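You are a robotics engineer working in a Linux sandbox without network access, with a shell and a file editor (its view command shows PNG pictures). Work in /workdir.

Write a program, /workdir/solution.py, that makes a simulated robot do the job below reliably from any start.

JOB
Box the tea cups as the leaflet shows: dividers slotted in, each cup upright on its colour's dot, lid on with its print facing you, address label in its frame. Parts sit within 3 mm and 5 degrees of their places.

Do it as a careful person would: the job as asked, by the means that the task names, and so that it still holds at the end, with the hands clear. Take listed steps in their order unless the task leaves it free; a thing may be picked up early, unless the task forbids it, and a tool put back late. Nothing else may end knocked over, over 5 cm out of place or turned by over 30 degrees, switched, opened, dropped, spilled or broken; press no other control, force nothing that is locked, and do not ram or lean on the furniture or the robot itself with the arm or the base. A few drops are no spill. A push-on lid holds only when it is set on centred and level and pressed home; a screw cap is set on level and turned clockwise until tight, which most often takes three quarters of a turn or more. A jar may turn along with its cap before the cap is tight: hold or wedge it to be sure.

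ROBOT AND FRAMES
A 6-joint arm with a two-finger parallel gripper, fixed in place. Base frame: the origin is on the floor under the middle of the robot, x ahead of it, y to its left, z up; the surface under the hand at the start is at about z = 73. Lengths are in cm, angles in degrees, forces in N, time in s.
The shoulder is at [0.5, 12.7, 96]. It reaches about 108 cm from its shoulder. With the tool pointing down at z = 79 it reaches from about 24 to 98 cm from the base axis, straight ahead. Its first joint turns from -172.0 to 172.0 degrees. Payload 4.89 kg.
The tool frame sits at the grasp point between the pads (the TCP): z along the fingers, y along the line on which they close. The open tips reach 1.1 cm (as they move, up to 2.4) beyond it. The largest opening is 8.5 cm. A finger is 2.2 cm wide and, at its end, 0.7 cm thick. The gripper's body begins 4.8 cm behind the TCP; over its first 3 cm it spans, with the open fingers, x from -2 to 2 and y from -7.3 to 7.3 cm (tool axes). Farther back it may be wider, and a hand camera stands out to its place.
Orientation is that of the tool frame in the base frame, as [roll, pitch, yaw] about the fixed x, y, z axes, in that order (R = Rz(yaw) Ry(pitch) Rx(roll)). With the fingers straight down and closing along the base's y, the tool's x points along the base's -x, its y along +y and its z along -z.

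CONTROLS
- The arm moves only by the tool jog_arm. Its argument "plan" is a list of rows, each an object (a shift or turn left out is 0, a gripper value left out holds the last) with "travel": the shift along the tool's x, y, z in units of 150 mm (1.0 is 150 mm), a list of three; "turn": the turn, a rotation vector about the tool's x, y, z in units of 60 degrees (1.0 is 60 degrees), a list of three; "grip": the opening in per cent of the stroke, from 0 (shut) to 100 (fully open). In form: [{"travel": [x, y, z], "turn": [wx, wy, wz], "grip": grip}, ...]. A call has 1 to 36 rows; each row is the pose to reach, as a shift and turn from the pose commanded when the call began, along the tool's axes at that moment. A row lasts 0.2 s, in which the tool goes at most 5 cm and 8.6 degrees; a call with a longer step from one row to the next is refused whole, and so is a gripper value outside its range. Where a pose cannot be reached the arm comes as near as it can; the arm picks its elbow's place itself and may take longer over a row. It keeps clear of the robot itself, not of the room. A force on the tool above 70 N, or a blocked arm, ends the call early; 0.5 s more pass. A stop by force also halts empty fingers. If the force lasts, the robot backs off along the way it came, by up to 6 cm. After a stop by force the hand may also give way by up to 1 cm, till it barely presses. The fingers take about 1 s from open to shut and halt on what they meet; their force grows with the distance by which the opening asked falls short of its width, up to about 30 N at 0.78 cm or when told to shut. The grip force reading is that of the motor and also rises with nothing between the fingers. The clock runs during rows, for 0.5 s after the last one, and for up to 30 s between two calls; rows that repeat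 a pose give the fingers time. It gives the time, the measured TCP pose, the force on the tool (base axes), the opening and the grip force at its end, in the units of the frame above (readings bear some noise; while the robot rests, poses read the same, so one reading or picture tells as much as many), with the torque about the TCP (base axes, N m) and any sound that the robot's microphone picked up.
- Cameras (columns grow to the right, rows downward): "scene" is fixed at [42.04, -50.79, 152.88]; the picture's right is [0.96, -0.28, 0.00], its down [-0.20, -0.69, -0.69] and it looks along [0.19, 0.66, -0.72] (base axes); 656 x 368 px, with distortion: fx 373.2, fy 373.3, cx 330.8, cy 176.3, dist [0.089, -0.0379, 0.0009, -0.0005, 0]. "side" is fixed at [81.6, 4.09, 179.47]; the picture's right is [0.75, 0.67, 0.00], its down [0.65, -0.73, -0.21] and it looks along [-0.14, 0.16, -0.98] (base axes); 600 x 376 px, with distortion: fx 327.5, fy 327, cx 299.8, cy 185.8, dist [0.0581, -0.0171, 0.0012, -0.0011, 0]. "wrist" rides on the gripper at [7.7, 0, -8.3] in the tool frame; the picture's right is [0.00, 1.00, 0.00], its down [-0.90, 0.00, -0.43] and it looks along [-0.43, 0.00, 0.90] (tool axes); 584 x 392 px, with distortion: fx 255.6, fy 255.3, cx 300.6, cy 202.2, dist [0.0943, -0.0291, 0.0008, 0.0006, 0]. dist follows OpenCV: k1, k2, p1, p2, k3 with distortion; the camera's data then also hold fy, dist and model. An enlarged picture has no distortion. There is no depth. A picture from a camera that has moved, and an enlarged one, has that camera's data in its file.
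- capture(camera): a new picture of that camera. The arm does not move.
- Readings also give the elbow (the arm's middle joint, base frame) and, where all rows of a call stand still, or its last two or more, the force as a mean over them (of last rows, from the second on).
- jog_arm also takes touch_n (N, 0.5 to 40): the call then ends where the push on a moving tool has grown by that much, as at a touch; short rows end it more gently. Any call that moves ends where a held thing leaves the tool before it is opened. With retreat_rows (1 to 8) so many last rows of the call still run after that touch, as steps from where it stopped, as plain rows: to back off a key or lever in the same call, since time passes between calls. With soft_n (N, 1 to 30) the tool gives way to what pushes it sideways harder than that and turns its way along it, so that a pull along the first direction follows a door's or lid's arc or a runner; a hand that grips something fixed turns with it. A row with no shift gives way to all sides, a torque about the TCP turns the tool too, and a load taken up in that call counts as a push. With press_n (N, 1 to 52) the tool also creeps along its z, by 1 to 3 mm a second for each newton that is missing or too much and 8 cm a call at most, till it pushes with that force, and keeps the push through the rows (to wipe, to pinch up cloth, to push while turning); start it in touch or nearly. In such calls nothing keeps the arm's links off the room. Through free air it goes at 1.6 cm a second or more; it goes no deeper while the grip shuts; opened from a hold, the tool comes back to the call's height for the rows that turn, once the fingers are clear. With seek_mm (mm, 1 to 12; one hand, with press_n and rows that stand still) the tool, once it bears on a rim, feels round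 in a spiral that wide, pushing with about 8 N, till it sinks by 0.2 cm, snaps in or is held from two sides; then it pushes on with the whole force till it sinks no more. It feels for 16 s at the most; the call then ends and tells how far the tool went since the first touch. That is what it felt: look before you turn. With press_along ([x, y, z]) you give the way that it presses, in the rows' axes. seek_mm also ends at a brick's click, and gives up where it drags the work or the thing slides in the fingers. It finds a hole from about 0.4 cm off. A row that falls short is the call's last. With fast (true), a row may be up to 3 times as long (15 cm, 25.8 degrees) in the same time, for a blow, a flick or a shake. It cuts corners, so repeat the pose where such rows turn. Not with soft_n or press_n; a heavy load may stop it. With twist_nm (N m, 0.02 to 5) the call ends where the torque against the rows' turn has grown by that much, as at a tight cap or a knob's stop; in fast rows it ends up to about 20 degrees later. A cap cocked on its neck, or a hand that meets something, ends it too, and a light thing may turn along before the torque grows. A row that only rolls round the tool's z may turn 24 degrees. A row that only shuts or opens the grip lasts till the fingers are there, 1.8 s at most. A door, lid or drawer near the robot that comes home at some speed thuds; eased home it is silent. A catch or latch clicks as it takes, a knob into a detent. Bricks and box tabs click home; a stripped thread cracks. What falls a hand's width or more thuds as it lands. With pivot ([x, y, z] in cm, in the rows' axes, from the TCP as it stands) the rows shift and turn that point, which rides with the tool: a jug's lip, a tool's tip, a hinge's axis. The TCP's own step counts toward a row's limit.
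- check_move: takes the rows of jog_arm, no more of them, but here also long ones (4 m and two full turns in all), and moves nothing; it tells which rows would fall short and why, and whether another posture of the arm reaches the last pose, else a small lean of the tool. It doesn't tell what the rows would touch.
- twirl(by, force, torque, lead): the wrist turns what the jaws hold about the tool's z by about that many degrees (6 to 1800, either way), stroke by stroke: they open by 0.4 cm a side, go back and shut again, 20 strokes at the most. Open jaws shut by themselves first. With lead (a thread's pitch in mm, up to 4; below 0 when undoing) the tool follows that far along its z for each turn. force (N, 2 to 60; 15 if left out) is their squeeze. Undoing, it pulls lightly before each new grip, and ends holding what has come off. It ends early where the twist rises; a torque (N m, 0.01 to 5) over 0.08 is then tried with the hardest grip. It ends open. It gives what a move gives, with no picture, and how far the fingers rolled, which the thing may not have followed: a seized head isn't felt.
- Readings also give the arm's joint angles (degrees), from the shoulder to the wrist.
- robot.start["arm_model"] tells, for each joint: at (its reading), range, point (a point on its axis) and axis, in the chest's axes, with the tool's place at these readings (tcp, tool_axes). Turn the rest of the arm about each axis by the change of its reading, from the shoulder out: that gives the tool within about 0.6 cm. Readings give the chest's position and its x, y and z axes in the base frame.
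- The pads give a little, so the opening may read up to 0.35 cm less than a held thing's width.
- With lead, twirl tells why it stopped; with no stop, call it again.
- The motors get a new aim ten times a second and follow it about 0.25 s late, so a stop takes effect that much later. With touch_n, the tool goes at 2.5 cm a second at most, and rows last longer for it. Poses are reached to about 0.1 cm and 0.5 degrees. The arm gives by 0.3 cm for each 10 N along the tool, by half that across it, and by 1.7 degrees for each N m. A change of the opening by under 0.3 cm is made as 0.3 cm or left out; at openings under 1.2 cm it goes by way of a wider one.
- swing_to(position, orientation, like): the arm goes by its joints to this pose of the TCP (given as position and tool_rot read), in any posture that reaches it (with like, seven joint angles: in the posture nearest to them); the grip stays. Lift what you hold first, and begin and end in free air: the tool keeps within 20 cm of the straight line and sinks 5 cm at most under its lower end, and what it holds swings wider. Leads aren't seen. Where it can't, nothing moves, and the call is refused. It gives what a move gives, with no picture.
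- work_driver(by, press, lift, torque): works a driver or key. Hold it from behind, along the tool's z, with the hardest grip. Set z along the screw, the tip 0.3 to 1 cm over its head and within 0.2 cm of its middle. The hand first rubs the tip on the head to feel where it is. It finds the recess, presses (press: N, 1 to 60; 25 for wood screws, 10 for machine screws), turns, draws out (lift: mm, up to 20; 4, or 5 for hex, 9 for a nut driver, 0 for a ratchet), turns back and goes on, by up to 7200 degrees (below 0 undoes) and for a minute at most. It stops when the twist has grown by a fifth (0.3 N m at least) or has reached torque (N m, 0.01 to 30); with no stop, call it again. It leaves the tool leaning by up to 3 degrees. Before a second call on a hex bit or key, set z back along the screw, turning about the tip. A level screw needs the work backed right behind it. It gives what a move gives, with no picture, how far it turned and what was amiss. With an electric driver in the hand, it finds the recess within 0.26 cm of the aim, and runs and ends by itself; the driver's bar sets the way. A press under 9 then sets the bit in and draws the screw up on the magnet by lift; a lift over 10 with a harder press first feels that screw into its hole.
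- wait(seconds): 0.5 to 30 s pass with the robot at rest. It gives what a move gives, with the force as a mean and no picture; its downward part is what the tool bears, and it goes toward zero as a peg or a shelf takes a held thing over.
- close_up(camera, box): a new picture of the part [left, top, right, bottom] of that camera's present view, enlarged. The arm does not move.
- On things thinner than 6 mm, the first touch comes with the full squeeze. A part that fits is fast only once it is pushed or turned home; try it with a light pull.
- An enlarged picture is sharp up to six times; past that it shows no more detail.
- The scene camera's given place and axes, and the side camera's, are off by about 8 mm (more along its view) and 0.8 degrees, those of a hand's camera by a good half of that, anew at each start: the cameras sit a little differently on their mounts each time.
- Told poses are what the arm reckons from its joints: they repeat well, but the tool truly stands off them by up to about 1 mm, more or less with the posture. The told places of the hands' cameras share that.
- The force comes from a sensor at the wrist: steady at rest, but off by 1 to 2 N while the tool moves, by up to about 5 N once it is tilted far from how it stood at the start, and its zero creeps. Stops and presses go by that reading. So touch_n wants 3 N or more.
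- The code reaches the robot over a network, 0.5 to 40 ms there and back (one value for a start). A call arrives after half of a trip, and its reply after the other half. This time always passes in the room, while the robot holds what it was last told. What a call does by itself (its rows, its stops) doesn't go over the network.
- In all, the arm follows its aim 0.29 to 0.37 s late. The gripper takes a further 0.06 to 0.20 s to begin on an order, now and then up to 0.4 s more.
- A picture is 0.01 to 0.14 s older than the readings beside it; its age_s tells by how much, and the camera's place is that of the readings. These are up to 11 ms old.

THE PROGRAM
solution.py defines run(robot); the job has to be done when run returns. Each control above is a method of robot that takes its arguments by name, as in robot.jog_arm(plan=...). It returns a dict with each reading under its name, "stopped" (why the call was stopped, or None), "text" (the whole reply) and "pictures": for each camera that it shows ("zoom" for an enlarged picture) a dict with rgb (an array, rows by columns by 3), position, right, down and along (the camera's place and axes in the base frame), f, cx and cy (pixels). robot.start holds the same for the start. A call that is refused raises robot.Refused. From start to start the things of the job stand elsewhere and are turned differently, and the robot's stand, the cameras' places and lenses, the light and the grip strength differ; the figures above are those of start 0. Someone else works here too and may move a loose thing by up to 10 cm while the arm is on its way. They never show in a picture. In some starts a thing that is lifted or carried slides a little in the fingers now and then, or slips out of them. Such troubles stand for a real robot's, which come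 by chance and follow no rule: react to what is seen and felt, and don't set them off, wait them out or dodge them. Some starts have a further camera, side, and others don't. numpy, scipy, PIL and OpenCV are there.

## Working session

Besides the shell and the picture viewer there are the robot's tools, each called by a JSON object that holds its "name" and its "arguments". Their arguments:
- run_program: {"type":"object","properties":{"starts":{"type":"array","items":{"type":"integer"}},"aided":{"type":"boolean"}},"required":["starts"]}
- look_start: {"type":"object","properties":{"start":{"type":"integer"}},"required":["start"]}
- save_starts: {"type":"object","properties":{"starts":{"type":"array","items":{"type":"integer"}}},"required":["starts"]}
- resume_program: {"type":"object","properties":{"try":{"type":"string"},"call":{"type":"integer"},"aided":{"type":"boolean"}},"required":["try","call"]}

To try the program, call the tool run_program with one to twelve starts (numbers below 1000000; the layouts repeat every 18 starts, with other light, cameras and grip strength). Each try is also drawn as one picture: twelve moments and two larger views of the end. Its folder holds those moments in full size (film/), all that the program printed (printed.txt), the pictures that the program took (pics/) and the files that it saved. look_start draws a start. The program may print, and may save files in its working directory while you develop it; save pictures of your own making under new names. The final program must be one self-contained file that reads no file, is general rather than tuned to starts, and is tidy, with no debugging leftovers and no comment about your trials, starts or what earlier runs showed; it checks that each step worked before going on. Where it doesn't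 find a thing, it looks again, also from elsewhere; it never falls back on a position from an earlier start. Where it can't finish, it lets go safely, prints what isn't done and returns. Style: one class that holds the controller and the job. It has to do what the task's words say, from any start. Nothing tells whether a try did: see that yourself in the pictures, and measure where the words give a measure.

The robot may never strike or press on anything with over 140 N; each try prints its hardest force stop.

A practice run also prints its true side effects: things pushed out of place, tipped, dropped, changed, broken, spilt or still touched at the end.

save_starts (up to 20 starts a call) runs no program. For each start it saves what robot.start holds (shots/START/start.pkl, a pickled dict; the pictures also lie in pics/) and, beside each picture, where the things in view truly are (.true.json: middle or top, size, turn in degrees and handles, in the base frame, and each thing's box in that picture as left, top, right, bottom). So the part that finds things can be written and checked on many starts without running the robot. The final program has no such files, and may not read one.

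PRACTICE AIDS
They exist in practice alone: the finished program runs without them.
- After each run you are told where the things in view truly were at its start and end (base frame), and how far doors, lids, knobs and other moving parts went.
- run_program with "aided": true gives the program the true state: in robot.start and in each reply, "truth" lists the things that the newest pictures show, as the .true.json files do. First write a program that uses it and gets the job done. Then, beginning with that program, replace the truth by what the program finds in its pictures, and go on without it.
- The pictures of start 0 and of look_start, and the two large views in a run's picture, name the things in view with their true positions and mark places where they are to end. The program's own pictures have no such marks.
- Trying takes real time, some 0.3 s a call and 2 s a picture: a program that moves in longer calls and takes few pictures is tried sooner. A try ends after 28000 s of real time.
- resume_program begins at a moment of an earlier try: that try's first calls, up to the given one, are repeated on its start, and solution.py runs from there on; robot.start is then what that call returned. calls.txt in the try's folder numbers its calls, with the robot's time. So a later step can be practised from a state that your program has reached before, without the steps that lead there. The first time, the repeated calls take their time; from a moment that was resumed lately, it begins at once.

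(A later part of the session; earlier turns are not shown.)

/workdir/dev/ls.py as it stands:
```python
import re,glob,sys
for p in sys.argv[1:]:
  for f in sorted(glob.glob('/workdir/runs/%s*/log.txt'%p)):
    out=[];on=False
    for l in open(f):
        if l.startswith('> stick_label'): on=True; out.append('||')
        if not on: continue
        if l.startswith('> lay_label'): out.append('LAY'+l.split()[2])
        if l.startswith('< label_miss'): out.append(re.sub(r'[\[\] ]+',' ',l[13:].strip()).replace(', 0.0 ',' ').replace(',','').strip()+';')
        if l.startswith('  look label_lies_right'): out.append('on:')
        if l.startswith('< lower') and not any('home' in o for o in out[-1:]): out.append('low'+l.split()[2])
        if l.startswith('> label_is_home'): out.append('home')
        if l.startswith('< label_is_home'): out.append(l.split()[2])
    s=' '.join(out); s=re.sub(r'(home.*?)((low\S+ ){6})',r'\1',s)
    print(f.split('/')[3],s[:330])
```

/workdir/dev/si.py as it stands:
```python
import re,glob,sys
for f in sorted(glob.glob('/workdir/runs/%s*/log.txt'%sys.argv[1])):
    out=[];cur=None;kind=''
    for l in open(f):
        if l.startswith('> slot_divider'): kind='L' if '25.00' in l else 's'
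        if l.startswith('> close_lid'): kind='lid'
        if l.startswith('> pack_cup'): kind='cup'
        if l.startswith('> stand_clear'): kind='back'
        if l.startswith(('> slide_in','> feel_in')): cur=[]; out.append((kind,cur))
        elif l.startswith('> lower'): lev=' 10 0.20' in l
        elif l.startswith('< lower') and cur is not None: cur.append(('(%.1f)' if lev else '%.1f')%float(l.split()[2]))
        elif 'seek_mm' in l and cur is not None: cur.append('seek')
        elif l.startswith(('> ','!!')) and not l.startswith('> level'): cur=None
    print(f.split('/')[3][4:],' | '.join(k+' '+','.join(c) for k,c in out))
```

{"name": "run_program", "arguments": {"starts": [74,75,76,77,78,79,80,81,82,83,84,85]}}

```text
start 74: the program ran to its end; ended at 771 s after 346 calls; force stops 0; side effects: none; picture: runs/072_start74/film.png
truly, at the start (base frame, cm): long divider middle [55.0, -22.0, 75.5], turned -90.0 degrees; short divider middle [67.5, -52.0, 75.5], turned -90.0 degrees; short divider middle [72.0, -52.0, 75.5], turned -90.0 degrees; short divider middle [76.5, -52.0, 75.5], turned -90.0 degrees; short divider middle [81.0, -52.0, 75.5], turned -90.0 degrees; blue tea cup middle [50.1, -8.4, 76.1], turned -44.0 degrees; green tea cup middle [50.2, -18.2, 76.1], turned -105.0 degrees; yellow tea cup middle [53.7, 6.2, 76.1], turned 135.0 degrees; red tea cup middle [62.6, -23.3, 76.1], turned -176.0 degrees; white tea cup middle [77.3, 0.4, 76.1], turned -9.0 degrees; yellow tea cup middle [80.1, -9.8, 76.1], turned -166.0 degrees; red tea cup middle [66.3, 6.7, 76.1], turned 167.0 degrees; white tea cup middle [90.2, 1.2, 76.1], turned -26.0 degrees; blue tea cup middle [73.0, -6.6, 76.1], turned -89.0 degrees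; green tea cup middle [61.2, -30.8, 76.1], turned -73.0 degrees; gift box lid middle [57.1, -56.4, 77.8], turned -97.0 degrees
truly, at the end (base frame, cm): long divider middle [72.5, -28.0, 76.2], turned -90.0 degrees; short divider middle [72.5, -35.3, 76.2], turned 0.0 degrees; short divider middle [72.5, -25.5, 76.2], turned 0.0 degrees; short divider middle [72.5, -30.4, 76.2], turned 0.0 degrees; short divider middle [72.6, -20.6, 76.2], turned 0.0 degrees; blue tea cup middle [75.0, -32.9, 77.3], turned -45.0 degrees; green tea cup middle [75.0, -37.8, 77.3], turned -105.0 degrees; yellow tea cup middle [74.9, -18.2, 77.3], turned 135.0 degrees; red tea cup middle [70.0, -32.8, 77.3], turned 155.0 degrees; white tea cup middle [74.9, -27.9, 77.3], turned -9.0 degrees; yellow tea cup middle [70.0, -28.2, 77.3], turned -151.0 degrees; red tea cup middle [74.9, -23.1, 77.3], turned 168.0 degrees; white tea cup middle [70.0, -37.7, 77.3], turned -26.0 degrees; blue tea cup middle [70.0, -18.1, 77.3], turned -88.0 degrees; green tea cup middle [70.0, -23.2, 77.3], turned -63.0 degrees; gift box lid middle [72.5, -28.0, 79.0], turned -90.0 degrees
Done: the cups are boxed, the lid is on and the label is in its frame.

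start 75: the program ran to its end; ended at 799 s after 365 calls; force stops 0; side effects: none; picture: runs/072_start75/film.png
truly, at the start (base frame, cm): long divider middle [60.0, 18.0, 75.5], turned -90.0 degrees; short divider middle [72.5, -12.0, 75.5], turned -90.0 degrees; short divider middle [77.0, -12.0, 75.5], turned -90.0 degrees; short divider middle [81.5, -12.0, 75.5], turned -90.0 degrees; short divider middle [86.0, -12.0, 75.5], turned -90.0 degrees; blue tea cup middle [94.0, 44.0, 76.1], turned -80.0 degrees; green tea cup middle [65.4, 25.7, 76.1], turned 25.0 degrees; yellow tea cup middle [77.5, 48.0, 76.1], turned -178.0 degrees; red tea cup middle [68.2, 40.3, 76.1], turned 116.0 degrees; white tea cup middle [76.5, 31.2, 76.1], turned 130.0 degrees; yellow tea cup middle [67.7, 32.8, 76.1], turned -14.0 degrees; red tea cup middle [55.0, 32.8, 76.1], turned -106.0 degrees; white tea cup middle [60.7, 47.3, 76.1], turned -159.0 degrees; blue tea cup middle [66.9, 18.0, 76.1], turned 75.0 degrees; green tea cup middle [57.6, 39.5, 76.1], turned -15.0 degrees; gift box lid middle [61.6, -16.3, 77.8], turned -90.0 degrees
truly, at the end (base frame, cm): long divider middle [77.5, 12.0, 76.2], turned -90.0 degrees; short divider middle [77.5, 19.3, 76.2], turned 0.0 degrees; short divider middle [77.4, 14.4, 76.2], turned 0.0 degrees; short divider middle [77.5, 4.6, 76.2], turned 0.0 degrees; short divider middle [77.5, 9.5, 76.2], turned 0.0 degrees; blue tea cup middle [75.0, 21.8, 77.3], turned -81.0 degrees; green tea cup middle [80.0, 2.1, 77.3], turned 25.0 degrees; yellow tea cup middle [75.0, 12.1, 77.3], turned -178.0 degrees; red tea cup middle [75.0, 7.1, 77.3], turned 116.0 degrees; white tea cup middle [75.1,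 2.3, 77.3], turned 131.0 degrees; yellow tea cup middle [80.0, 21.8, 77.3], turned -18.0 degrees; red tea cup middle [80.0, 16.8, 77.3], turned -106.0 degrees; white tea cup middle [79.9, 12.1, 77.3], turned -159.0 degrees; blue tea cup middle [79.9, 7.2, 77.3], turned 50.0 degrees; green tea cup middle [75.0, 17.0, 77.3], turned -14.0 degrees; gift box lid middle [77.6, 12.0, 79.0], turned -90.0 degrees
!! take_cup #178 a yellow cup is not where it was seen
!! not home cup_is_home #182
Done: the cups are boxed, the lid is on and the label is in its frame.

start 76: the program ran to its end; ended at 960 s after 440 calls; force stops 0; side effects: cb cup3 broken; picture: runs/072_start76/film.png
truly, at the start (base frame, cm): long divider middle [65.0, 23.0, 75.5], turned -90.0 degrees; short divider middle [77.5, -7.0, 75.5], turned -90.0 degrees; short divider middle [82.0, -7.0, 75.5], turned -90.0 degrees; short divider middle [86.5, -7.0, 75.5], turned -90.0 degrees; short divider middle [91.0, -7.0, 75.5], turned -90.0 degrees; blue tea cup middle [56.6, 40.1, 76.1], turned -115.0 degrees; green tea cup middle [56.5, 31.5, 76.1], turned -55.0 degrees; yellow tea cup middle [66.0, 53.4, 76.1], turned -13.0 degrees; red tea cup middle [58.9, 20.1, 76.1], turned -171.0 degrees; white tea cup middle [84.4, 49.0, 76.1], turned 82.0 degrees; yellow tea cup middle [96.8, 40.0, 76.1], turned 89.0 degrees; red tea cup middle [70.6, 44.5, 76.1], turned 44.0 degrees; white tea cup middle [71.3, 25.1, 76.1], turned -164.0 degrees; blue tea cup middle [77.7, 37.7, 76.1], turned 83.0 degrees; green tea cup middle [63.9, 47.3, 76.1], turned -87.0 degrees; gift box lid middle [65.8, -12.0, 77.8], turned 105.0 degrees
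truly, at the end (base frame, cm): long divider middle [82.5, 17.0, 76.2], turned -90.0 degrees; short divider middle [82.5, 24.4, 76.2], turned 0.0 degrees; short divider middle [82.5, 14.5, 76.2], turned 0.0 degrees; short divider middle [82.5, 9.6, 76.2], turned 0.0 degrees; short divider middle [82.5, 19.5, 76.2], turned 0.0 degrees; blue tea cup middle [84.9, 12.1, 77.3], turned -116.0 degrees; green tea cup middle [85.0, 7.2, 77.3], turned -51.0 degrees; yellow tea cup middle [84.8, 26.7, 77.3], turned -14.0 degrees; red tea cup middle [-858.1, 544.0, -5997.8], turned -133.0 degrees; white tea cup middle [80.0, 7.2, 77.3], turned 87.0 degrees; yellow tea cup middle [80.0, 17.0, 77.3], turned 88.0 degrees; red tea cup middle [85.0, 22.0, 77.3], turned 44.0 degrees; white tea cup middle [84.9, 17.0, 77.3], turned 176.0 degrees; blue tea cup middle [80.0, 26.8, 77.3], turned 83.0 degrees; green tea cup middle [80.0, 21.9, 77.3], turned -87.0 degrees; gift box lid middle [65.8, -12.0, 77.8], turned 105.0 degrees
!! put_cup #161 a white cup slipped out of the fingers
!! not home cup_is_home #165
!! put_cup #190 a red cup slipped out of the fingers
!! not home cup_is_home #194
!! pack_cup #276 no red cup was found
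!! not home cup_is_home #280
!! pack_cup #347 no red cup was found
!! not home cup_is_home #351
!! pack_cup #381 no red cup was found
!! not home cup_is_home #385
!! pack_cup #401 no red cup was found
!! not home cup_is_home #405
!! pack_cup #435 no red cup was found
!! not home cup_is_home #439
Stopped: no red cup was found. Not done: cup 7 (red), the lid, taking the label, sticking the label on.

start 77: the program ran to its end; ended at 801 s after 373 calls; force stops 0; side effects: none; picture: runs/072_start77/film.png
truly, at the start (base frame, cm): long divider middle [50.0, 33.0, 75.5], turned -90.0 degrees; short divider middle [62.5, 3.0, 75.5], turned -90.0 degrees; short divider middle [67.0, 3.0, 75.5], turned -90.0 degrees; short divider middle [71.5, 3.0, 75.5], turned -90.0 degrees; short divider middle [76.0, 3.0, 75.5], turned -90.0 degrees; blue tea cup middle [44.8, 23.6, 76.1], turned 101.0 degrees; green tea cup middle [44.7, 45.2, 76.1], turned -65.0 degrees; yellow tea cup middle [41.8, 32.2, 76.1], turned 103.0 degrees; red tea cup middle [62.5, 55.1, 76.1], turned -151.0 degrees; white tea cup middle [71.0, 46.5, 76.1], turned 59.0 degrees; yellow tea cup middle [55.9, 24.5, 76.1], turned -129.0 degrees; red tea cup middle [59.5, 64.0, 76.1], turned -18.0 degrees; white tea cup middle [56.6, 39.0, 76.1], turned -47.0 degrees; blue tea cup middle [90.7, 52.5, 76.1], turned -51.0 degrees; green tea cup middle [54.8, 49.3, 76.1], turned -18.0 degrees; gift box lid middle [48.9, 0.7, 77.8], turned -91.0 degrees
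truly, at the end (base frame, cm): long divider middle [67.4, 27.0, 76.2], turned -90.0 degrees; short divider middle [67.4, 24.5, 76.2], turned 180.0 degrees; short divider middle [67.4, 29.4, 76.2], turned 180.0 degrees; short divider middle [67.4, 34.4, 76.2], turned 180.0 degrees; short divider middle [67.4, 19.6, 76.2], turned -180.0 degrees; blue tea cup middle [69.9, 22.1, 77.3], turned 101.0 degrees; green tea cup middle [69.9, 17.2, 77.3], turned -65.0 degrees; yellow tea cup middle [69.9, 36.9, 77.3], turned 103.0 degrees; red tea cup middle [69.8, 31.9, 77.3], turned -152.0 degrees; white tea cup middle [65.1, 17.2, 77.3], turned 59.0 degrees; yellow tea cup middle [65.0, 27.1, 77.3], turned -135.0 degrees; red tea cup middle [65.1, 22.1, 77.3], turned -18.0 degrees; white tea cup middle [69.9, 27.1, 77.3], turned -67.0 degrees; blue tea cup middle [65.0, 36.9, 77.3], turned -53.0 degrees; green tea cup middle [65.0, 32.0, 77.3], turned -17.0 degrees; gift box lid middle [67.5, 27.1, 79.0], turned -90.0 degrees
!! slot_divider #76 a divider slipped out of the fingers
!! not home divider_is_home #79
Done: the cups are boxed, the lid is on and the label is in its frame.

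start 78: the program ran to its end; ended at 877 s after 404 calls; force stops 0; side effects: none; picture: runs/072_start78/film.png
truly, at the start (base frame, cm): long divider middle [50.0, 18.0, 75.5], turned -90.0 degrees; short divider middle [62.5, -12.0, 75.5], turned -90.0 degrees; short divider middle [67.0, -12.0, 75.5], turned -90.0 degrees; short divider middle [71.5, -12.0, 75.5], turned -90.0 degrees; short divider middle [76.0, -12.0, 75.5], turned -90.0 degrees; blue tea cup middle [88.8, 37.0, 76.1], turned 34.0 degrees; green tea cup middle [79.5, 34.0, 76.1], turned 60.0 degrees; yellow tea cup middle [57.2, 29.2, 76.1], turned -167.0 degrees; red tea cup middle [67.9, 31.5, 76.1], turned 149.0 degrees; white tea cup middle [53.4, 37.4, 76.1], turned 140.0 degrees; yellow tea cup middle [81.3, 42.6, 76.1], turned 86.0 degrees; red tea cup middle [56.8, 10.6, 76.1], turned 171.0 degrees; white tea cup middle [70.9, 39.9, 76.1], turned 54.0 degrees; blue tea cup middle [63.0, 40.2, 76.1], turned 91.0 degrees; green tea cup middle [74.5, 48.2, 76.1], turned -154.0 degrees; gift box lid middle [52.2, -14.2, 77.8], turned -85.0 degrees
truly, at the end (base frame, cm): long divider middle [67.5, 12.0, 76.2], turned -90.0 degrees; short divider middle [67.5, 14.4, 76.2], turned 0.0 degrees; short divider middle [67.5, 4.6, 76.2], turned 0.0 degrees; short divider middle [67.5, 19.4, 76.2], turned 0.0 degrees; short divider middle [67.5, 9.6, 76.2], turned 0.0 degrees; blue tea cup middle [65.0, 21.9, 77.3], turned 33.0 degrees; green tea cup middle [70.0, 2.3, 77.3], turned 27.0 degrees; yellow tea cup middle [69.9, 21.9, 77.3], turned -167.0 degrees; red tea cup middle [65.0, 7.1, 77.3], turned 149.0 degrees; white tea cup middle [65.1, 2.3,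 77.3], turned 146.0 degrees; yellow tea cup middle [65.1, 12.0, 77.3], turned 86.0 degrees; red tea cup middle [69.9, 16.9, 77.3], turned 146.0 degrees; white tea cup middle [70.0, 12.0, 77.3], turned 55.0 degrees; blue tea cup middle [70.0, 7.1, 77.3], turned 91.0 degrees; green tea cup middle [65.1, 16.9, 77.3], turned -153.0 degrees; gift box lid middle [67.6, 12.1, 79.0], turned -90.0 degrees
!! take_cup #125 a green cup is not where it was seen
!! not home cup_is_home #129
!! put_cup #168 a white cup slipped out of the fingers
!! not home cup_is_home #172
Done: the cups are boxed, the lid is on and the label is in its frame.

start 79: the program ran to its end; ended at 765 s after 344 calls; force stops 0; side effects: none; picture: runs/072_start79/film.png
truly, at the start (base frame, cm): long divider middle [55.0, 28.0, 75.5], turned -90.0 degrees; short divider middle [67.5, -2.0, 75.5], turned -90.0 degrees; short divider middle [72.0, -2.0, 75.5], turned -90.0 degrees; short divider middle [76.5, -2.0, 75.5], turned -90.0 degrees; short divider middle [81.0, -2.0, 75.5], turned -90.0 degrees; blue tea cup middle [82.2, 56.8, 76.1], turned 22.0 degrees; green tea cup middle [60.6, 35.5, 76.1], turned 102.0 degrees; yellow tea cup middle [61.7, 43.3, 76.1], turned 162.0 degrees; red tea cup middle [55.0, 55.6, 76.1], turned 135.0 degrees; white tea cup middle [69.4, 42.1, 76.1], turned -147.0 degrees; yellow tea cup middle [76.9, 42.1, 76.1], turned 113.0 degrees; red tea cup middle [63.7, 52.0, 76.1], turned -65.0 degrees; white tea cup middle [72.9, 50.2, 76.1], turned 74.0 degrees; blue tea cup middle [73.6, 58.0, 76.1], turned -132.0 degrees; green tea cup middle [60.8, 24.9, 76.1], turned 120.0 degrees; gift box lid middle [56.9, -4.0, 77.8], turned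 87.0 degrees
truly, at the end (base frame, cm): long divider middle [72.4, 22.0, 76.2], turned -90.0 degrees; short divider middle [72.5, 19.6, 76.2], turned 0.0 degrees; short divider middle [72.4, 14.6, 76.2], turned 0.0 degrees; short divider middle [72.5, 29.4, 76.2], turned 0.0 degrees; short divider middle [72.5, 24.4, 76.2], turned 0.0 degrees; blue tea cup middle [70.0, 31.8, 77.3], turned 23.0 degrees; green tea cup middle [70.0, 26.9, 77.3], turned 102.0 degrees; yellow tea cup middle [75.0, 31.9, 77.3], turned 162.0 degrees; red tea cup middle [74.9, 26.9, 77.3], turned 135.0 degrees; white tea cup middle [74.9, 22.1, 77.3], turned -148.0 degrees; yellow tea cup middle [70.0, 22.0, 77.3], turned 112.0 degrees; red tea cup middle [70.0, 17.1, 77.3], turned -65.0 degrees; white tea cup middle [69.9, 12.2, 77.3], turned 74.0 degrees; blue tea cup middle [74.8, 17.1, 77.3], turned -132.0 degrees; green tea cup middle [74.9, 12.2, 77.3], turned 115.0 degrees; gift box lid middle [72.5, 22.0, 79.0], turned -90.0 degrees
Done: the cups are boxed, the lid is on and the label is in its frame.

start 80: the program ran to its end; ended at 786 s after 361 calls; force stops 0; side effects: none; picture: runs/072_start80/film.png
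truly, at the start (base frame, cm): long divider middle [70.0, 13.0, 75.5], turned -90.0 degrees; short divider middle [82.5, -17.0, 75.5], turned -90.0 degrees; short divider middle [87.0, -17.0, 75.5], turned -90.0 degrees; short divider middle [91.5, -17.0, 75.5], turned -90.0 degrees; short divider middle [96.0, -17.0, 75.5], turned -90.0 degrees; blue tea cup middle [85.4, 33.8, 76.1], turned 24.0 degrees; green tea cup middle [65.6, 5.8, 76.1], turned -103.0 degrees; yellow tea cup middle [65.5, 14.8, 76.1], turned 118.0 degrees; red tea cup middle [79.1, 25.9, 76.1], turned 165.0 degrees; white tea cup middle [86.4, 25.4, 76.1], turned -60.0 degrees; yellow tea cup middle [93.6, 41.5, 76.1], turned -62.0 degrees; red tea cup middle [62.7, 26.4, 76.1], turned 30.0 degrees; white tea cup middle [69.6, 43.2, 76.1], turned 160.0 degrees; blue tea cup middle [77.2, 11.3, 76.1], turned 107.0 degrees; green tea cup middle [77.8, 36.5, 76.1], turned 42.0 degrees; gift box lid middle [69.5, -15.5, 77.8], turned 98.0 degrees
truly, at the end (base frame, cm): long divider middle [87.5, 7.0, 76.2], turned -90.0 degrees; short divider middle [87.5, 9.5, 76.2], turned 0.0 degrees; short divider middle [87.5, -0.4, 76.2], turned 0.0 degrees; short divider middle [87.5, 4.6, 76.2], turned 0.0 degrees; short divider middle [87.5, 14.3, 76.2], turned 0.0 degrees; blue tea cup middle [85.0, 16.8, 77.3], turned 24.0 degrees; green tea cup middle [89.9, -2.7, 77.3], turned -102.0 degrees; yellow tea cup middle [89.9, 16.9, 77.3], turned 118.0 degrees; red tea cup middle [85.0, 2.1, 77.3], turned 165.0 degrees; white tea cup middle [85.1, -2.7, 77.3], turned -50.0 degrees; yellow tea cup middle [85.0, 7.0, 77.3], turned -62.0 degrees; red tea cup middle [90.0, 11.9, 77.3], turned 29.0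 degrees; white tea cup middle [89.9, 7.0, 77.3], turned 152.0 degrees; blue tea cup middle [89.9, 2.1, 77.3], turned 78.0 degrees; green tea cup middle [85.0, 11.9, 77.3], turned 42.0 degrees; gift box lid middle [87.6, 7.1, 79.0], turned -90.0 degrees
!! take_cup #149 a white cup is not where it was seen
!! not home cup_is_home #153
Done: the cups are boxed, the lid is on and the label is in its frame.

start 81: the program ran to its end; ended at 837 s after 372 calls; force stops 0; side effects: none; picture: runs/072_start81/film.png
truly, at the start (base frame, cm): long divider middle [55.0, 23.0, 75.5], turned -90.0 degrees; short divider middle [67.5, -7.0, 75.5], turned -90.0 degrees; short divider middle [72.0, -7.0, 75.5], turned -90.0 degrees; short divider middle [76.5, -7.0, 75.5], turned -90.0 degrees; short divider middle [81.0, -7.0, 75.5], turned -90.0 degrees; blue tea cup middle [60.3, 38.1, 76.1], turned -29.0 degrees; green tea cup middle [70.0, 45.4, 76.1], turned -101.0 degrees; yellow tea cup middle [50.2, 51.5, 76.1], turned -130.0 degrees; red tea cup middle [48.7, 42.9, 76.1], turned 105.0 degrees; white tea cup middle [78.1, 48.8, 76.1], turned 99.0 degrees; yellow tea cup middle [78.4, 39.1, 76.1], turned 132.0 degrees; red tea cup middle [64.3, 55.9, 76.1], turned 40.0 degrees; white tea cup middle [94.4, 47.0, 76.1], turned 145.0 degrees; blue tea cup middle [61.7, 29.0, 76.1], turned -38.0 degrees; green tea cup middle [62.8, 47.1, 76.1], turned 101.0 degrees; gift box lid middle [56.1, -6.4, 77.8], turned -94.0 degrees
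truly, at the end (base frame, cm): long divider middle [72.5, 17.0, 76.2], turned -90.0 degrees; short divider middle [72.5, 9.7, 76.2], turned 0.0 degrees; short divider middle [72.6, 14.5, 76.2], turned 0.0 degrees; short divider middle [72.5, 24.4, 76.2], turned 0.0 degrees; short divider middle [72.5, 19.5, 76.2], turned 0.0 degrees; blue tea cup middle [70.1, 26.9, 77.3], turned -29.0 degrees; green tea cup middle [70.1, 21.9, 77.3], turned -101.0 degrees; yellow tea cup middle [74.9, 26.9, 77.3], turned -127.0 degrees; red tea cup middle [74.9, 21.9, 77.3], turned 99.0 degrees; white tea cup middle [75.0, 17.0, 77.3], turned 100.0 degrees; yellow tea cup middle [70.1, 17.0, 77.3], turned 133.0 degrees; red tea cup middle [70.0, 12.2, 77.3], turned 40.0 degrees; white tea cup middle [70.1, 7.3, 77.3], turned 145.0 degrees; blue tea cup middle [75.0, 12.1, 77.3], turned -58.0 degrees; green tea cup middle [75.0, 7.3, 77.3], turned 101.0 degrees; gift box lid middle [72.6, 17.1, 79.0], turned -90.0 degrees
!! take_cup #193 a white cup is not where it was seen
!! not home cup_is_home #197
Done: the cups are boxed, the lid is on and the label is in its frame.

start 82: the program ran to its end; ended at 829 s after 384 calls; force stops 0; side effects: none; picture: runs/072_start82/film.png
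truly, at the start (base frame, cm): long divider middle [65.0, 23.0, 75.5], turned -90.0 degrees; short divider middle [77.5, -7.0, 75.5], turned -90.0 degrees; short divider middle [82.0, -7.0, 75.5], turned -90.0 degrees; short divider middle [86.5, -7.0, 75.5], turned -90.0 degrees; short divider middle [91.0, -7.0, 75.5], turned -90.0 degrees; blue tea cup middle [75.0, 36.6, 76.1], turned 3.0 degrees; green tea cup middle [78.9, 51.7, 76.1], turned -76.0 degrees; yellow tea cup middle [89.8, 54.7, 76.1], turned -44.0 degrees; red tea cup middle [71.8, 43.2, 76.1], turned 30.0 degrees; white tea cup middle [93.4, 35.5, 76.1], turned -35.0 degrees; yellow tea cup middle [94.9, 28.7, 76.1], turned -84.0 degrees; red tea cup middle [70.1, 22.6, 76.1], turned 65.0 degrees; white tea cup middle [68.6, 52.4, 76.1], turned 38.0 degrees; blue tea cup middle [98.5, 48.9, 76.1], turned 117.0 degrees; green tea cup middle [59.4, 32.4, 76.1], turned 119.0 degrees; gift box lid middle [65.2, -8.3, 77.8], turned -93.0 degrees
truly, at the end (base frame, cm): long divider middle [82.4, 16.9, 76.2], turned -90.0 degrees; short divider middle [82.5, 24.3, 76.2], turned 0.0 degrees; short divider middle [82.4, 19.4, 76.2], turned 0.0 degrees; short divider middle [82.4, 14.5, 76.2], turned 0.0 degrees; short divider middle [82.4, 9.6, 76.2], turned 0.0 degrees; blue tea cup middle [84.9, 12.0, 77.3], turned 2.0 degrees; green tea cup middle [80.0, 21.9, 77.3], turned -77.0 degrees; yellow tea cup middle [80.1, 16.9, 77.3], turned -44.0 degrees; red tea cup middle [80.1, 12.1, 77.3], turned 29.0 degrees; white tea cup middle [80.0, 7.2, 77.3], turned -35.0 degrees; yellow tea cup middle [84.9, 26.8, 77.3], turned -83.0 degrees; red tea cup middle [85.0, 21.9, 77.3], turned 65.0 degrees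; white tea cup middle [84.9, 16.9, 77.3], turned 38.0 degrees; blue tea cup middle [80.0, 26.7, 77.3], turned 117.0 degrees; green tea cup middle [84.9, 7.2, 77.3], turned 120.0 degrees; gift box lid middle [82.5, 17.0, 79.0], turned -90.0 degrees
Done: the cups are boxed, the lid is on and the label is in its frame.

start 83: the program ran to its end; ended at 875 s after 401 calls; force stops 0; side effects: none; picture: runs/072_start83/film.png
truly, at the start (base frame, cm): long divider middle [60.0, 23.0, 75.5], turned -90.0 degrees; short divider middle [72.5, -7.0, 75.5], turned -90.0 degrees; short divider middle [77.0, -7.0, 75.5], turned -90.0 degrees; short divider middle [81.5, -7.0, 75.5], turned -90.0 degrees; short divider middle [86.0, -7.0, 75.5], turned -90.0 degrees; blue tea cup middle [64.9, 7.8, 76.1], turned -27.0 degrees; green tea cup middle [83.6, 46.3, 76.1], turned 2.0 degrees; yellow tea cup middle [67.8, 35.2, 76.1], turned 77.0 degrees; red tea cup middle [55.5, 47.1, 76.1], turned 136.0 degrees; white tea cup middle [76.1, 45.2, 76.1], turned -57.0 degrees; yellow tea cup middle [66.3, 16.4, 76.1], turned -81.0 degrees; red tea cup middle [53.8, 35.2, 76.1], turned 107.0 degrees; white tea cup middle [78.0, 37.5, 76.1], turned -6.0 degrees; blue tea cup middle [97.4, 41.2, 76.1], turned -98.0 degrees; green tea cup middle [65.1, 24.3, 76.1], turned 112.0 degrees; gift box lid middle [60.7, -10.8, 77.8], turned -94.0 degrees
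truly, at the end (base frame, cm): long divider middle [77.5, 17.1, 76.2], turned -90.0 degrees; short divider middle [77.4, 24.4, 76.2], turned 0.0 degrees; short divider middle [77.5, 9.7, 76.2], turned 0.0 degrees; short divider middle [77.5, 14.6, 76.2], turned 0.0 degrees; short divider middle [77.4, 19.5, 76.2], turned 0.0 degrees; blue tea cup middle [80.0, 12.1, 77.3], turned -32.0 degrees; green tea cup middle [75.0, 22.1, 77.3], turned 2.0 degrees; yellow tea cup middle [75.0, 17.1, 77.3], turned 77.0 degrees; red tea cup middle [75.0, 12.3, 77.3], turned 135.0 degrees; white tea cup middle [75.0, 7.4, 77.3], turned -57.0 degrees; yellow tea cup middle [79.9, 26.9, 77.3], turned -95.0 degrees; red tea cup middle [79.9, 22.1, 77.3], turned 108.0 degrees; white tea cup middle [79.9, 17.2, 77.3], turned -6.0 degrees; blue tea cup middle [74.9, 26.9, 77.3], turned -94.0 degrees; green tea cup middle [79.9, 7.4, 77.3], turned 111.0 degrees; gift box lid middle [77.6, 17.1, 79.0], turned -90.0 degrees
!! slot_divider #59 a divider slipped out of the fingers
!! not home divider_is_home #62
Done: the cups are boxed, the lid is on and the label is in its frame.

start 84: the program ran to its end; ended at 891 s after 413 calls; force stops 0; side effects: none; picture: runs/072_start84/film.png
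truly, at the start (base frame, cm): long divider middle [70.0, 28.0, 75.5], turned -90.0 degrees; short divider middle [82.5, -2.0, 75.5], turned -90.0 degrees; short divider middle [87.0, -2.0, 75.5], turned -90.0 degrees; short divider middle [91.5, -2.0, 75.5], turned -90.0 degrees; short divider middle [96.0, -2.0, 75.5], turned -90.0 degrees; blue tea cup middle [76.9, 20.2, 76.1], turned -165.0 degrees; green tea cup middle [76.3, 51.7, 76.1], turned 70.0 degrees; yellow tea cup middle [63.0, 55.9, 76.1], turned 158.0 degrees; red tea cup middle [62.8, 43.3, 76.1], turned -25.0 degrees; white tea cup middle [65.5, 33.1, 76.1], turned 45.0 degrees; yellow tea cup middle [89.7, 42.5, 76.1], turned 167.0 degrees; red tea cup middle [70.5, 58.5, 76.1], turned 92.0 degrees; white tea cup middle [78.1, 59.5, 76.1], turned 177.0 degrees; blue tea cup middle [90.6, 57.2, 76.1], turned 50.0 degrees; green tea cup middle [69.8, 52.3, 76.1], turned 7.0 degrees; gift box lid middle [72.1, 0.2, 77.8], turned -94.0 degrees
truly, at the end (base frame, cm): long divider middle [87.6, 22.0, 76.2], turned -90.0 degrees; short divider middle [87.5, 24.5, 76.2], turned 0.0 degrees; short divider middle [87.6, 19.6, 76.2], turned 0.0 degrees; short divider middle [87.5, 14.7, 76.2], turned 0.0 degrees; short divider middle [87.5, 29.4, 76.2], turned 0.0 degrees; blue tea cup middle [89.9, 17.1, 77.3], turned 171.0 degrees; green tea cup middle [85.1, 26.9, 77.3], turned 69.0 degrees; yellow tea cup middle [90.0, 31.8, 77.3], turned 159.0 degrees; red tea cup middle [90.0, 27.0, 77.3], turned -25.0 degrees; white tea cup middle [90.0, 22.1, 77.3], turned 45.0 degrees; yellow tea cup middle [85.0, 22.0, 77.3], turned 171.0 degrees; red tea cup middle [85.1, 17.2, 77.3], turned 93.0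 degrees; white tea cup middle [85.0, 12.1, 77.3], turned 179.0 degrees; blue tea cup middle [85.0, 31.8, 77.3], turned 50.0 degrees; green tea cup middle [89.9, 12.1, 77.3], turned 11.0 degrees; gift box lid middle [87.6, 22.1, 79.0], turned -90.0 degrees
!! put_cup #267 a yellow cup slipped out of the fingers
!! not home cup_is_home #271
Done: the cups are boxed, the lid is on and the label is in its frame.

start 85: the program ran to its end; ended at 1029 s after 473 calls; force stops 0; side effects: none; picture: runs/072_start85/film.png
truly, at the start (base frame, cm): long divider middle [60.0, 33.0, 75.5], turned -90.0 degrees; short divider middle [72.5, 3.0, 75.5], turned -90.0 degrees; short divider middle [77.0, 3.0, 75.5], turned -90.0 degrees; short divider middle [81.5, 3.0, 75.5], turned -90.0 degrees; short divider middle [86.0, 3.0, 75.5], turned -90.0 degrees; blue tea cup middle [53.0, 35.6, 76.1], turned 82.0 degrees; green tea cup middle [62.9, 53.8, 76.1], turned 4.0 degrees; yellow tea cup middle [63.3, 65.1, 76.1], turned -143.0 degrees; red tea cup middle [66.7, 23.3, 76.1], turned -90.0 degrees; white tea cup middle [90.3, 57.6, 76.1], turned 87.0 degrees; yellow tea cup middle [66.4, 34.2, 76.1], turned 175.0 degrees; red tea cup middle [72.8, 54.0, 76.1], turned 115.0 degrees; white tea cup middle [64.5, 45.8, 76.1], turned 158.0 degrees; blue tea cup middle [83.5, 51.4, 76.1], turned -178.0 degrees; green tea cup middle [55.6, 50.4, 76.1], turned 129.0 degrees; gift box lid middle [62.0, 0.9, 77.8], turned -82.0 degrees
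truly, at the end (base frame, cm): long divider middle [77.5, 27.0, 76.2], turned -90.0 degrees; short divider middle [77.5, 29.5, 76.2], turned 180.0 degrees; short divider middle [77.5, 24.6, 76.2], turned 180.0 degrees; short divider middle [77.5, 19.6, 76.2], turned 180.0 degrees; short divider middle [77.5, 34.4, 76.2], turned 180.0 degrees; blue tea cup middle [80.0, 22.1, 77.3], turned 84.0 degrees; green tea cup middle [75.0, 31.9, 77.3], turned 3.0 degrees; yellow tea cup middle [75.1, 27.1, 77.3], turned -143.0 degrees; red tea cup middle [79.8, 32.0, 77.3], turned -114.0 degrees; white tea cup middle [75.0, 17.2, 77.3], turned -104.0 degrees; yellow tea cup middle [79.9, 36.8, 77.3], turned 161.0 degrees; red tea cup middle [75.0, 22.2, 77.3], turned 115.0 degrees; white tea cup middle [80.0, 27.0, 77.3], turned 159.0 degrees; blue tea cup middle [75.0, 36.8, 77.3], turned -178.0 degrees; green tea cup middle [79.9, 17.2, 77.3], turned 129.0 degrees; gift box lid middle [77.6, 27.1, 79.0], turned -90.0 degrees
!! take_cup #152 a blue cup is not where it was seen
!! not home cup_is_home #156
!! put_cup #245 a white cup slipped out of the fingers
!! not home cup_is_home #249
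!! put_cup #344 a white cup slipped out of the fingers
!! not home cup_is_home #348
Done: the cups are boxed, the lid is on and the label is in its frame.
```

```bash
cd /workdir; python3 dev/ls.py 072; python3 dev/si.py 072; cat dev/sl.py; python3 dev/sl.py 072
```

```text
072_start74 || LAY{place=[72.56, -0.26 -0.2 0.52; 0.15 0.07 -2.22; 0.04 -0.13 1.29; 0.02 -0.03 0.41; low0.60 low2.53 0.18 -0.0 1.02; LAY{place=[72.76, 0.13 -0.0 0.48; low0.83 low2.35 0.08 0.07 0.20; home on: -0.07 0.1 0.27; on: -0.07 0.1 0.16; True
072_start75 || LAY{place=[77.53, -0.1 0.01 -1.41; low0.79 low2.29 -0.03 -0.08 0.38; home on: -0.04 -0.04 0.06; on: -0.02 -0.05 0.00; True
072_start76 
072_start77 || LAY{place=[67.5, -0.05 -0.01 -1.63; 0.07 -0.11 1.43; low0.86 low2.30 0.12 -0.12 1.52; home on: 0.02 -0.09 1.34; on: 0.02 -0.09 1.29; True
072_start78 || LAY{place=[67.49, -0.15 -0.14 0.17; -0.03 0.13 -0.99; low0.82 low2.42 -0.03 0.04 -0.07; home on: -0.05 0.05 -0.20; on: -0.04 0.05 -0.06; True
072_start79 || LAY{place=[72.46, -0.19 0.12 -0.58; 0.09 -0.11 0.23; 0.03 0.09 -0.86; low0.72 low2.39 0.03 -0.02 0.22; home on: 0.02 -0.01 0.24; on: 0.01 -0.01 0.19; True
072_start80 || LAY{place=[87.53, -0.06 -0.07 -0.56; low0.72 low2.33 0.0 -0.11 0.34; home on: -0.0 -0.1 0.08; on: -0.0 -0.1 0.12; True
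072_start81 || LAY{place=[72.52, 0.03 -0.16 0.22; 0.14 -0.03 0.07; 0.11 -0.03 0.43; low0.70 low2.22 0.12 -0.02 0.24; home on: 0.06 0.02 0.04; on: 0.06 0.02 0.06; True
072_start82 || LAY{place=[82.48, -0.02 -0.08 -0.72; low0.85 low2.24 -0.43 -0.09 0.44; LAY{place=[82.48, 0.12 -0.04 0.20; low0.91 low2.27 0.11 -0.03 0.43; home on: 0.1 -0.01 0.03; on: 0.1 -0.0 0.16; True
072_start83 || LAY{place=[77.56, 0.09 0.08 0.36; low0.84 low2.25 0.2 0.13 0.56; LAY{place=[77.56, 0.23 0.05 0.02; 0.13 0.12 -0.88; 0.1 -0.05 0.44; low0.46 low2.38 0.13 -0.04 1.13; home on: 0.11 -0.0 0.86; on: 0.11 -0.0 0.76; True
072_start84 || LAY{place=[87.5, 0.01 -0.03 -0.86; low0.70 low2.36 0.04 -0.13 0.01; home on: 0.03 -0.11 -0.02; on: 0.02 -0.11 0.00; True
072_start85 || LAY{place=[77.43, -0.05 -0.13 -0.48; 0.06 -0.14 0.29; 0.06 0.09 -1.11; low0.64 low2.36 0.06 0.0 -0.26; home on: 0.03 0.02 -0.09; on: 0.03 0.02 -0.04; True
start74 L 0.0 | s 0.0 | s -0.0 | s 0.1 | s -0.0 | lid 0.5,1.4
start75 L 0.0 | s -0.0 | s 0.1 | s 0.0 | s 0.1 | lid 0.4,1.5
start76 L 0.1 | s 0.1 | s -0.0 | s 0.1 | s 3.8,0.1
start77 L 0.0 | s 0.1 | s 0.1 | s 0.1 | s 0.0 | lid 0.4,1.5
start78 L 0.0 | s 0.0 | s 0.0 | s 1.8 | s 0.1 | lid 0.5,1.5
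start79 L 0.0 | s 1.7 | s 0.0 | s 0.0 | s -0.0 | lid 4.4,seek,0.4,1.5
start80 L 0.1 | s 0.0 | s 0.0 | s 0.0 | s 0.0 | lid 0.4,1.5
start81 L 0.0 | s 0.0 | s 0.0 | s 0.1 | s 0.0 | lid 0.4,1.5
start82 L 0.0 | s 0.1 | s 0.1 | s 0.1 | s 0.0 | lid 0.4,1.5
start83 L 0.1 | s 3.9,4.0,4.0,0.0 | s -0.0 | s 3.8,0.5 | s 0.1 | lid 4.4,seek,0.4,1.5
start84 L 0.1 | s 0.1 | s -0.0 | s 3.9,4.0,4.0,4.0,0.0 | s 0.0 | lid 0.4,1.5
start85 L 0.0 | s -0.0 | s 0.1 | s 3.9,4.5,(0.5),4.2,0.2 | s -0.0 | lid 0.5,1.5
import re,glob,sys,numpy as np
for p in sys.argv[1:]:
  for f in sorted(glob.glob('/workdir/runs/%s*/log.txt'%p)):
    ls=open(f).read().split('\n')
    for i,l in enumerate(ls):
        m=re.match(r'!! put_cup a (\w+) cup slipped',l)
        if not m: continue
        k=max(j for j in range(i) if ls[j].startswith('< take_cup'))
        at=np.array(eval(re.search(r'place=(\[.*?\])',ls[k]).group(1))); force=ls[k-1].split()[-1]
        st=[x for x in ls[k:i] if 'left the tool' in x]; z=re.search(r'\[(.*?)\]',st[0]).group(1) if st else ''
        s=next(j for j in range(i,len(ls)) if ls[j].startswith('   < {'))
        cs=[]
        while ls[s].startswith('   < '):
            if 'colour='+m.group(1) in ls[s]:
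                cs.append((np.array(eval(re.search(r'place=(\[.*?\])',ls[s]).group(1))),eval(re.search(r'axis=(\[.*?\])',ls[s]).group(1))))
            s+=1
        c=min(cs,key=lambda c:np.linalg.norm(c[0]-at)) if cs else None
        print(f.split('/')[3],force,'from',at,'stop',z,'->',c and (np.round(c[0]-at,1),c[1]))
072_start76 36.8 from [71.3  25.16 79.14] stop 71.26, 25.14, 83.21 -> (array([-0.1, -0.2,  0. ]), [0.0, 0.0, 1.0])
072_start76 36.4 from [58.91 20.07 79.14] stop 58.9, 20.12, 86.2 -> (array([11.6, 24.4,  0. ]), [0.0, 0.0, 1.0])
072_start78 29.8 from [53.45 37.42 79.14] stop 53.37, 37.42, 86.62 -> (array([ 4.9,  7.2, -4.2]), [0.55, 0.84, -0.01])
072_start84 22.9 from [83.97 42.27 79.19] stop 83.99, 42.28, 85.34 -> (array([-0.1, -0.1,  0. ]), [0.0, 0.0, 1.0])
072_start85 20.6 from [77.67 46.01 79.12] stop 77.67, 46.05, 86.78 -> (array([-9.8,  1. , -4.1]), [-0.97, -0.25, 0.01])
072_start85 20.5 from [67.82 47.02 75.3 ] stop 68.46, 47.2, 82.86 -> (array([2.9, 0.9, 3.8]), [0.0, 0.0, 1.0])
```

```bash
cd /workdir; awk '/#17[0-9] /,/#197 /' runs/072_start76/log.txt | cut -c1-260 | head -70
```

```text
    #170 t 382.2 7  [68.8, 27.02, 106.06] [-180.0, -7.9, 179.7] F [0.1, 0.0, -0.2] M [-0.01, 0.05, 0.0] o 8.51 0.1 
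  look survey #171
    #172 t 384.4 7  [68.75, 46.99, 106.06] [-180.0, -7.9, 179.7] F [0.7, 0.5, -0.5] M [-0.05, 0.13, -0.01] o 8.51 0.1 
  look survey #173
    #174 t 386.4 6  [82.68, 46.71, 104.45] [-180.0, 11.7, -180.0] F [-0.3, 0.2, 0.1] M [-0.04, -0.04, 0.03] o 8.51 0.2 
  look survey #175
    #176 t 388.6 8  [86.88, 26.71, 105.8] [179.9, 2.0, -179.8] F [0.4, 0.8, -0.7] M [-0.12, 0.07, 0.0] o 8.51 0.0 
  look survey #177
    #178 t 390.7 7  [88.35, 6.83, 106.05] [-179.9, -2.9, -179.8] F [0.0, 1.1, -0.2] M [-0.16, 0.03, 0.01] o 8.51 0.0 
  look survey #179
    #180 t 392.8 7  [87.54, -12.54, 106.07] [180.0, -2.9, -179.8] F [-0.5, 1.0, -0.1] M [-0.12, -0.04, 0.0] o 8.51 0.0 
  look survey #181
   < {place=[66.0, 53.38, 79.14] axis=[0.0, 0.0, 1.0] colour=yellow share=1.00 score=0.94}
   < {place=[84.38, 48.94, 79.14] axis=[0.0, 0.0, 1.0] colour=white share=0.90 score=0.91}
   < {place=[58.89, 20.07, 79.14] axis=[0.0, 0.0, 1.0] colour=red share=0.79 score=0.89}
   < {place=[63.88, 47.25, 79.14] axis=[0.0, 0.0, 1.0] colour=green share=0.99 score=0.88}
   < {place=[96.82, 39.91, 79.14] axis=[0.0, 0.0, 1.0] colour=yellow share=0.95 score=0.88}
   < {place=[77.73, 37.62, 79.14] axis=[0.0, 0.0, 1.0] colour=blue share=0.90 score=0.87}
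   < {place=[71.23, 24.94, 79.14] axis=[0.0, 0.0, 1.0] colour=white share=0.88 score=0.87}
   < {place=[70.56, 44.48, 79.14] axis=[0.0, 0.0, 1.0] colour=red share=0.99 score=0.87}
   < {place=[84.89, 12.06, 80.44] axis=[0.0, 0.0, 1.0] colour=blue share=0.84 score=0.85}
   < {place=[84.96, 7.19, 80.44] axis=[0.0, 0.0, 1.0] colour=green share=0.92 score=0.83}
   < {place=[64.21, 20.0, 77.42] yaw=90.00 length=25.00 score=0.57}
   < {place=[89.65, -5.68, 77.42] yaw=88.00 length=10.30 score=0.58}
   < {place=[85.45, -5.68, 77.42] yaw=90.00 length=10.30 score=0.48}
   < {place=[65.99, -12.0, 79.84] yaw=105.00 score=1.56 axes=R[0.0, 0.0, 105.0]}
   < {place=[85.99, -18.25, 76.46] yaw=0.00 score=1.41}
   < {place=[93.24, 12.12, 73.44] yaw=0.00 score=0.81}
> pack_cup 3 #181
> take_cup {place=[58.89, 20.07, 79.14] axis=[0.0, 0.0, 1.0] colour=red share=0.79 score=0.89} #181
> plan_cup_grip {place=[58.89, 20.07, 79.14] axis=[0.0, 0.0, 1.0] colour=red share=0.79 score=0.89} #181
< plan_cup_grip R[180.0, 0.0, 135.0]
    #182 t 418.0 15  [58.93, 20.13, 88.55] [-179.9, 0.2, 135.1] F [1.1, 0.0, 0.7] M [0.02, 0.18, -0.01] o 6.05 0.2 
  look take_cup #183
> note_cups view [58.89, 20.07, 79.14] #183
< note_cups {place=[58.93, 20.05, 79.14] axis=[0.0, 0.0, 1.0] colour=red share=0.65 score=0.84}
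    #184 t 419.3 3  [58.92, 20.1, 84.03] [-179.9, 0.1, 135.1] F [-0.2, 0.5, -0.4] M [-0.07, -0.01, 0.02] o 6.05 0.1 
  look take_cup #185
> note_cups view [58.93, 20.05, 79.14] #185
< note_cups {place=[58.91, 20.07, 79.14] axis=[0.0, 0.0, 1.0] colour=red share=0.67 score=0.85}
    #186 t 420.6 3  [58.95, 20.12, 83.0] [-179.9, 0.1, 135.1] F [-0.3, 0.6, 0.0] M [-0.07, -0.04, 0.01] o 6.05 0.1 
> lower [58.91, 20.07, 79.47] #186
    #187 t 422.9 8 {'touch_n': 5} [58.87, 20.09, 79.47] [-179.9, 0.1, 135.1] F [0.0, 0.1, 0.2] M [-0.02, 0.02, 0.01] o 6.05 0.1 
< lower -0.00
    #188 t 424.8 3  [58.87, 20.1, 79.49] [-179.9, 0.1, 134.6] F [0.06, 0.6, 0.53] M [-0.09, 0.05, 0.02] o 4.19 36.4 
< take_cup {place=[58.91, 20.07, 79.14] axis=[0.0, 0.0, 1.0] colour=red}
> put_cup {place=[58.91, 20.07, 79.14] axis=[0.0, 0.0, 1.0] colour=red} [84.93, 21.9, 80.44] R[0.0, 0.0, 0.0] #188
    #189 t 426.7 36  [58.9, 20.12, 86.2] [179.9, 0.2, 134.6] F [0.8, 1.1, -0.6] M [-0.14, 0.12, 0.0] o 0.85 1.1 stopped in row 8: the held thing left the tool; the commanded pose is now the measured one
    #190 t 428.0 3  [58.9, 20.12, 86.18] [180.0, 0.2, 134.6] F [0.22, 1.04, -0.74] M [-0.12, 0.01, 0.0] o 0.0 24.4  heard: crash
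!! put_cup a red cup slipped out of the fingers
!! pack_cup a red cup slipped out of the fingers
> stand_clear #190
    #191 t 429.4 4  [58.86, 20.11, 88.96] [180.0, 0.2, 134.6] F [0.0, 1.0, -0.9] M [-0.13, 0.01, 0.0] o 0.0 24.8 
> cup_is_home 3 #191
    #192 t 432.3 11  [84.96, 21.94, 85.41] [-179.9, -0.2, -179.9] F [0.0, 0.5, 0.1] M [-0.05, 0.01, 0.02] o 0.0 24.8 
    #193 t 434.8 3  [84.96, 21.94, 85.41] [-179.9, -0.1, -179.9] F [0.04, 0.5, 0.18] M [-0.09, 0.0, 0.01] o 8.51 0.1 
  look cup_is_home #194
> note_cups view [84.93, 21.9, 80.44] #194
< cup_is_home False
> survey #194
    #195 t 438.7 16  [68.81, -13.0, 106.12] [-180.0, -8.0, -179.8] F [0.4, 1.0, -0.7] M [-0.12, 0.11, -0.01] o 8.51 0.2 
  look survey #196
    #197 t 440.8 7  [68.76, 6.97, 106.15] [-179.9, -8.0, -179.8] F [0.3, -0.2, -0.1] M [0.03, 0.05, -0.02] o 8.51 0.1 
```

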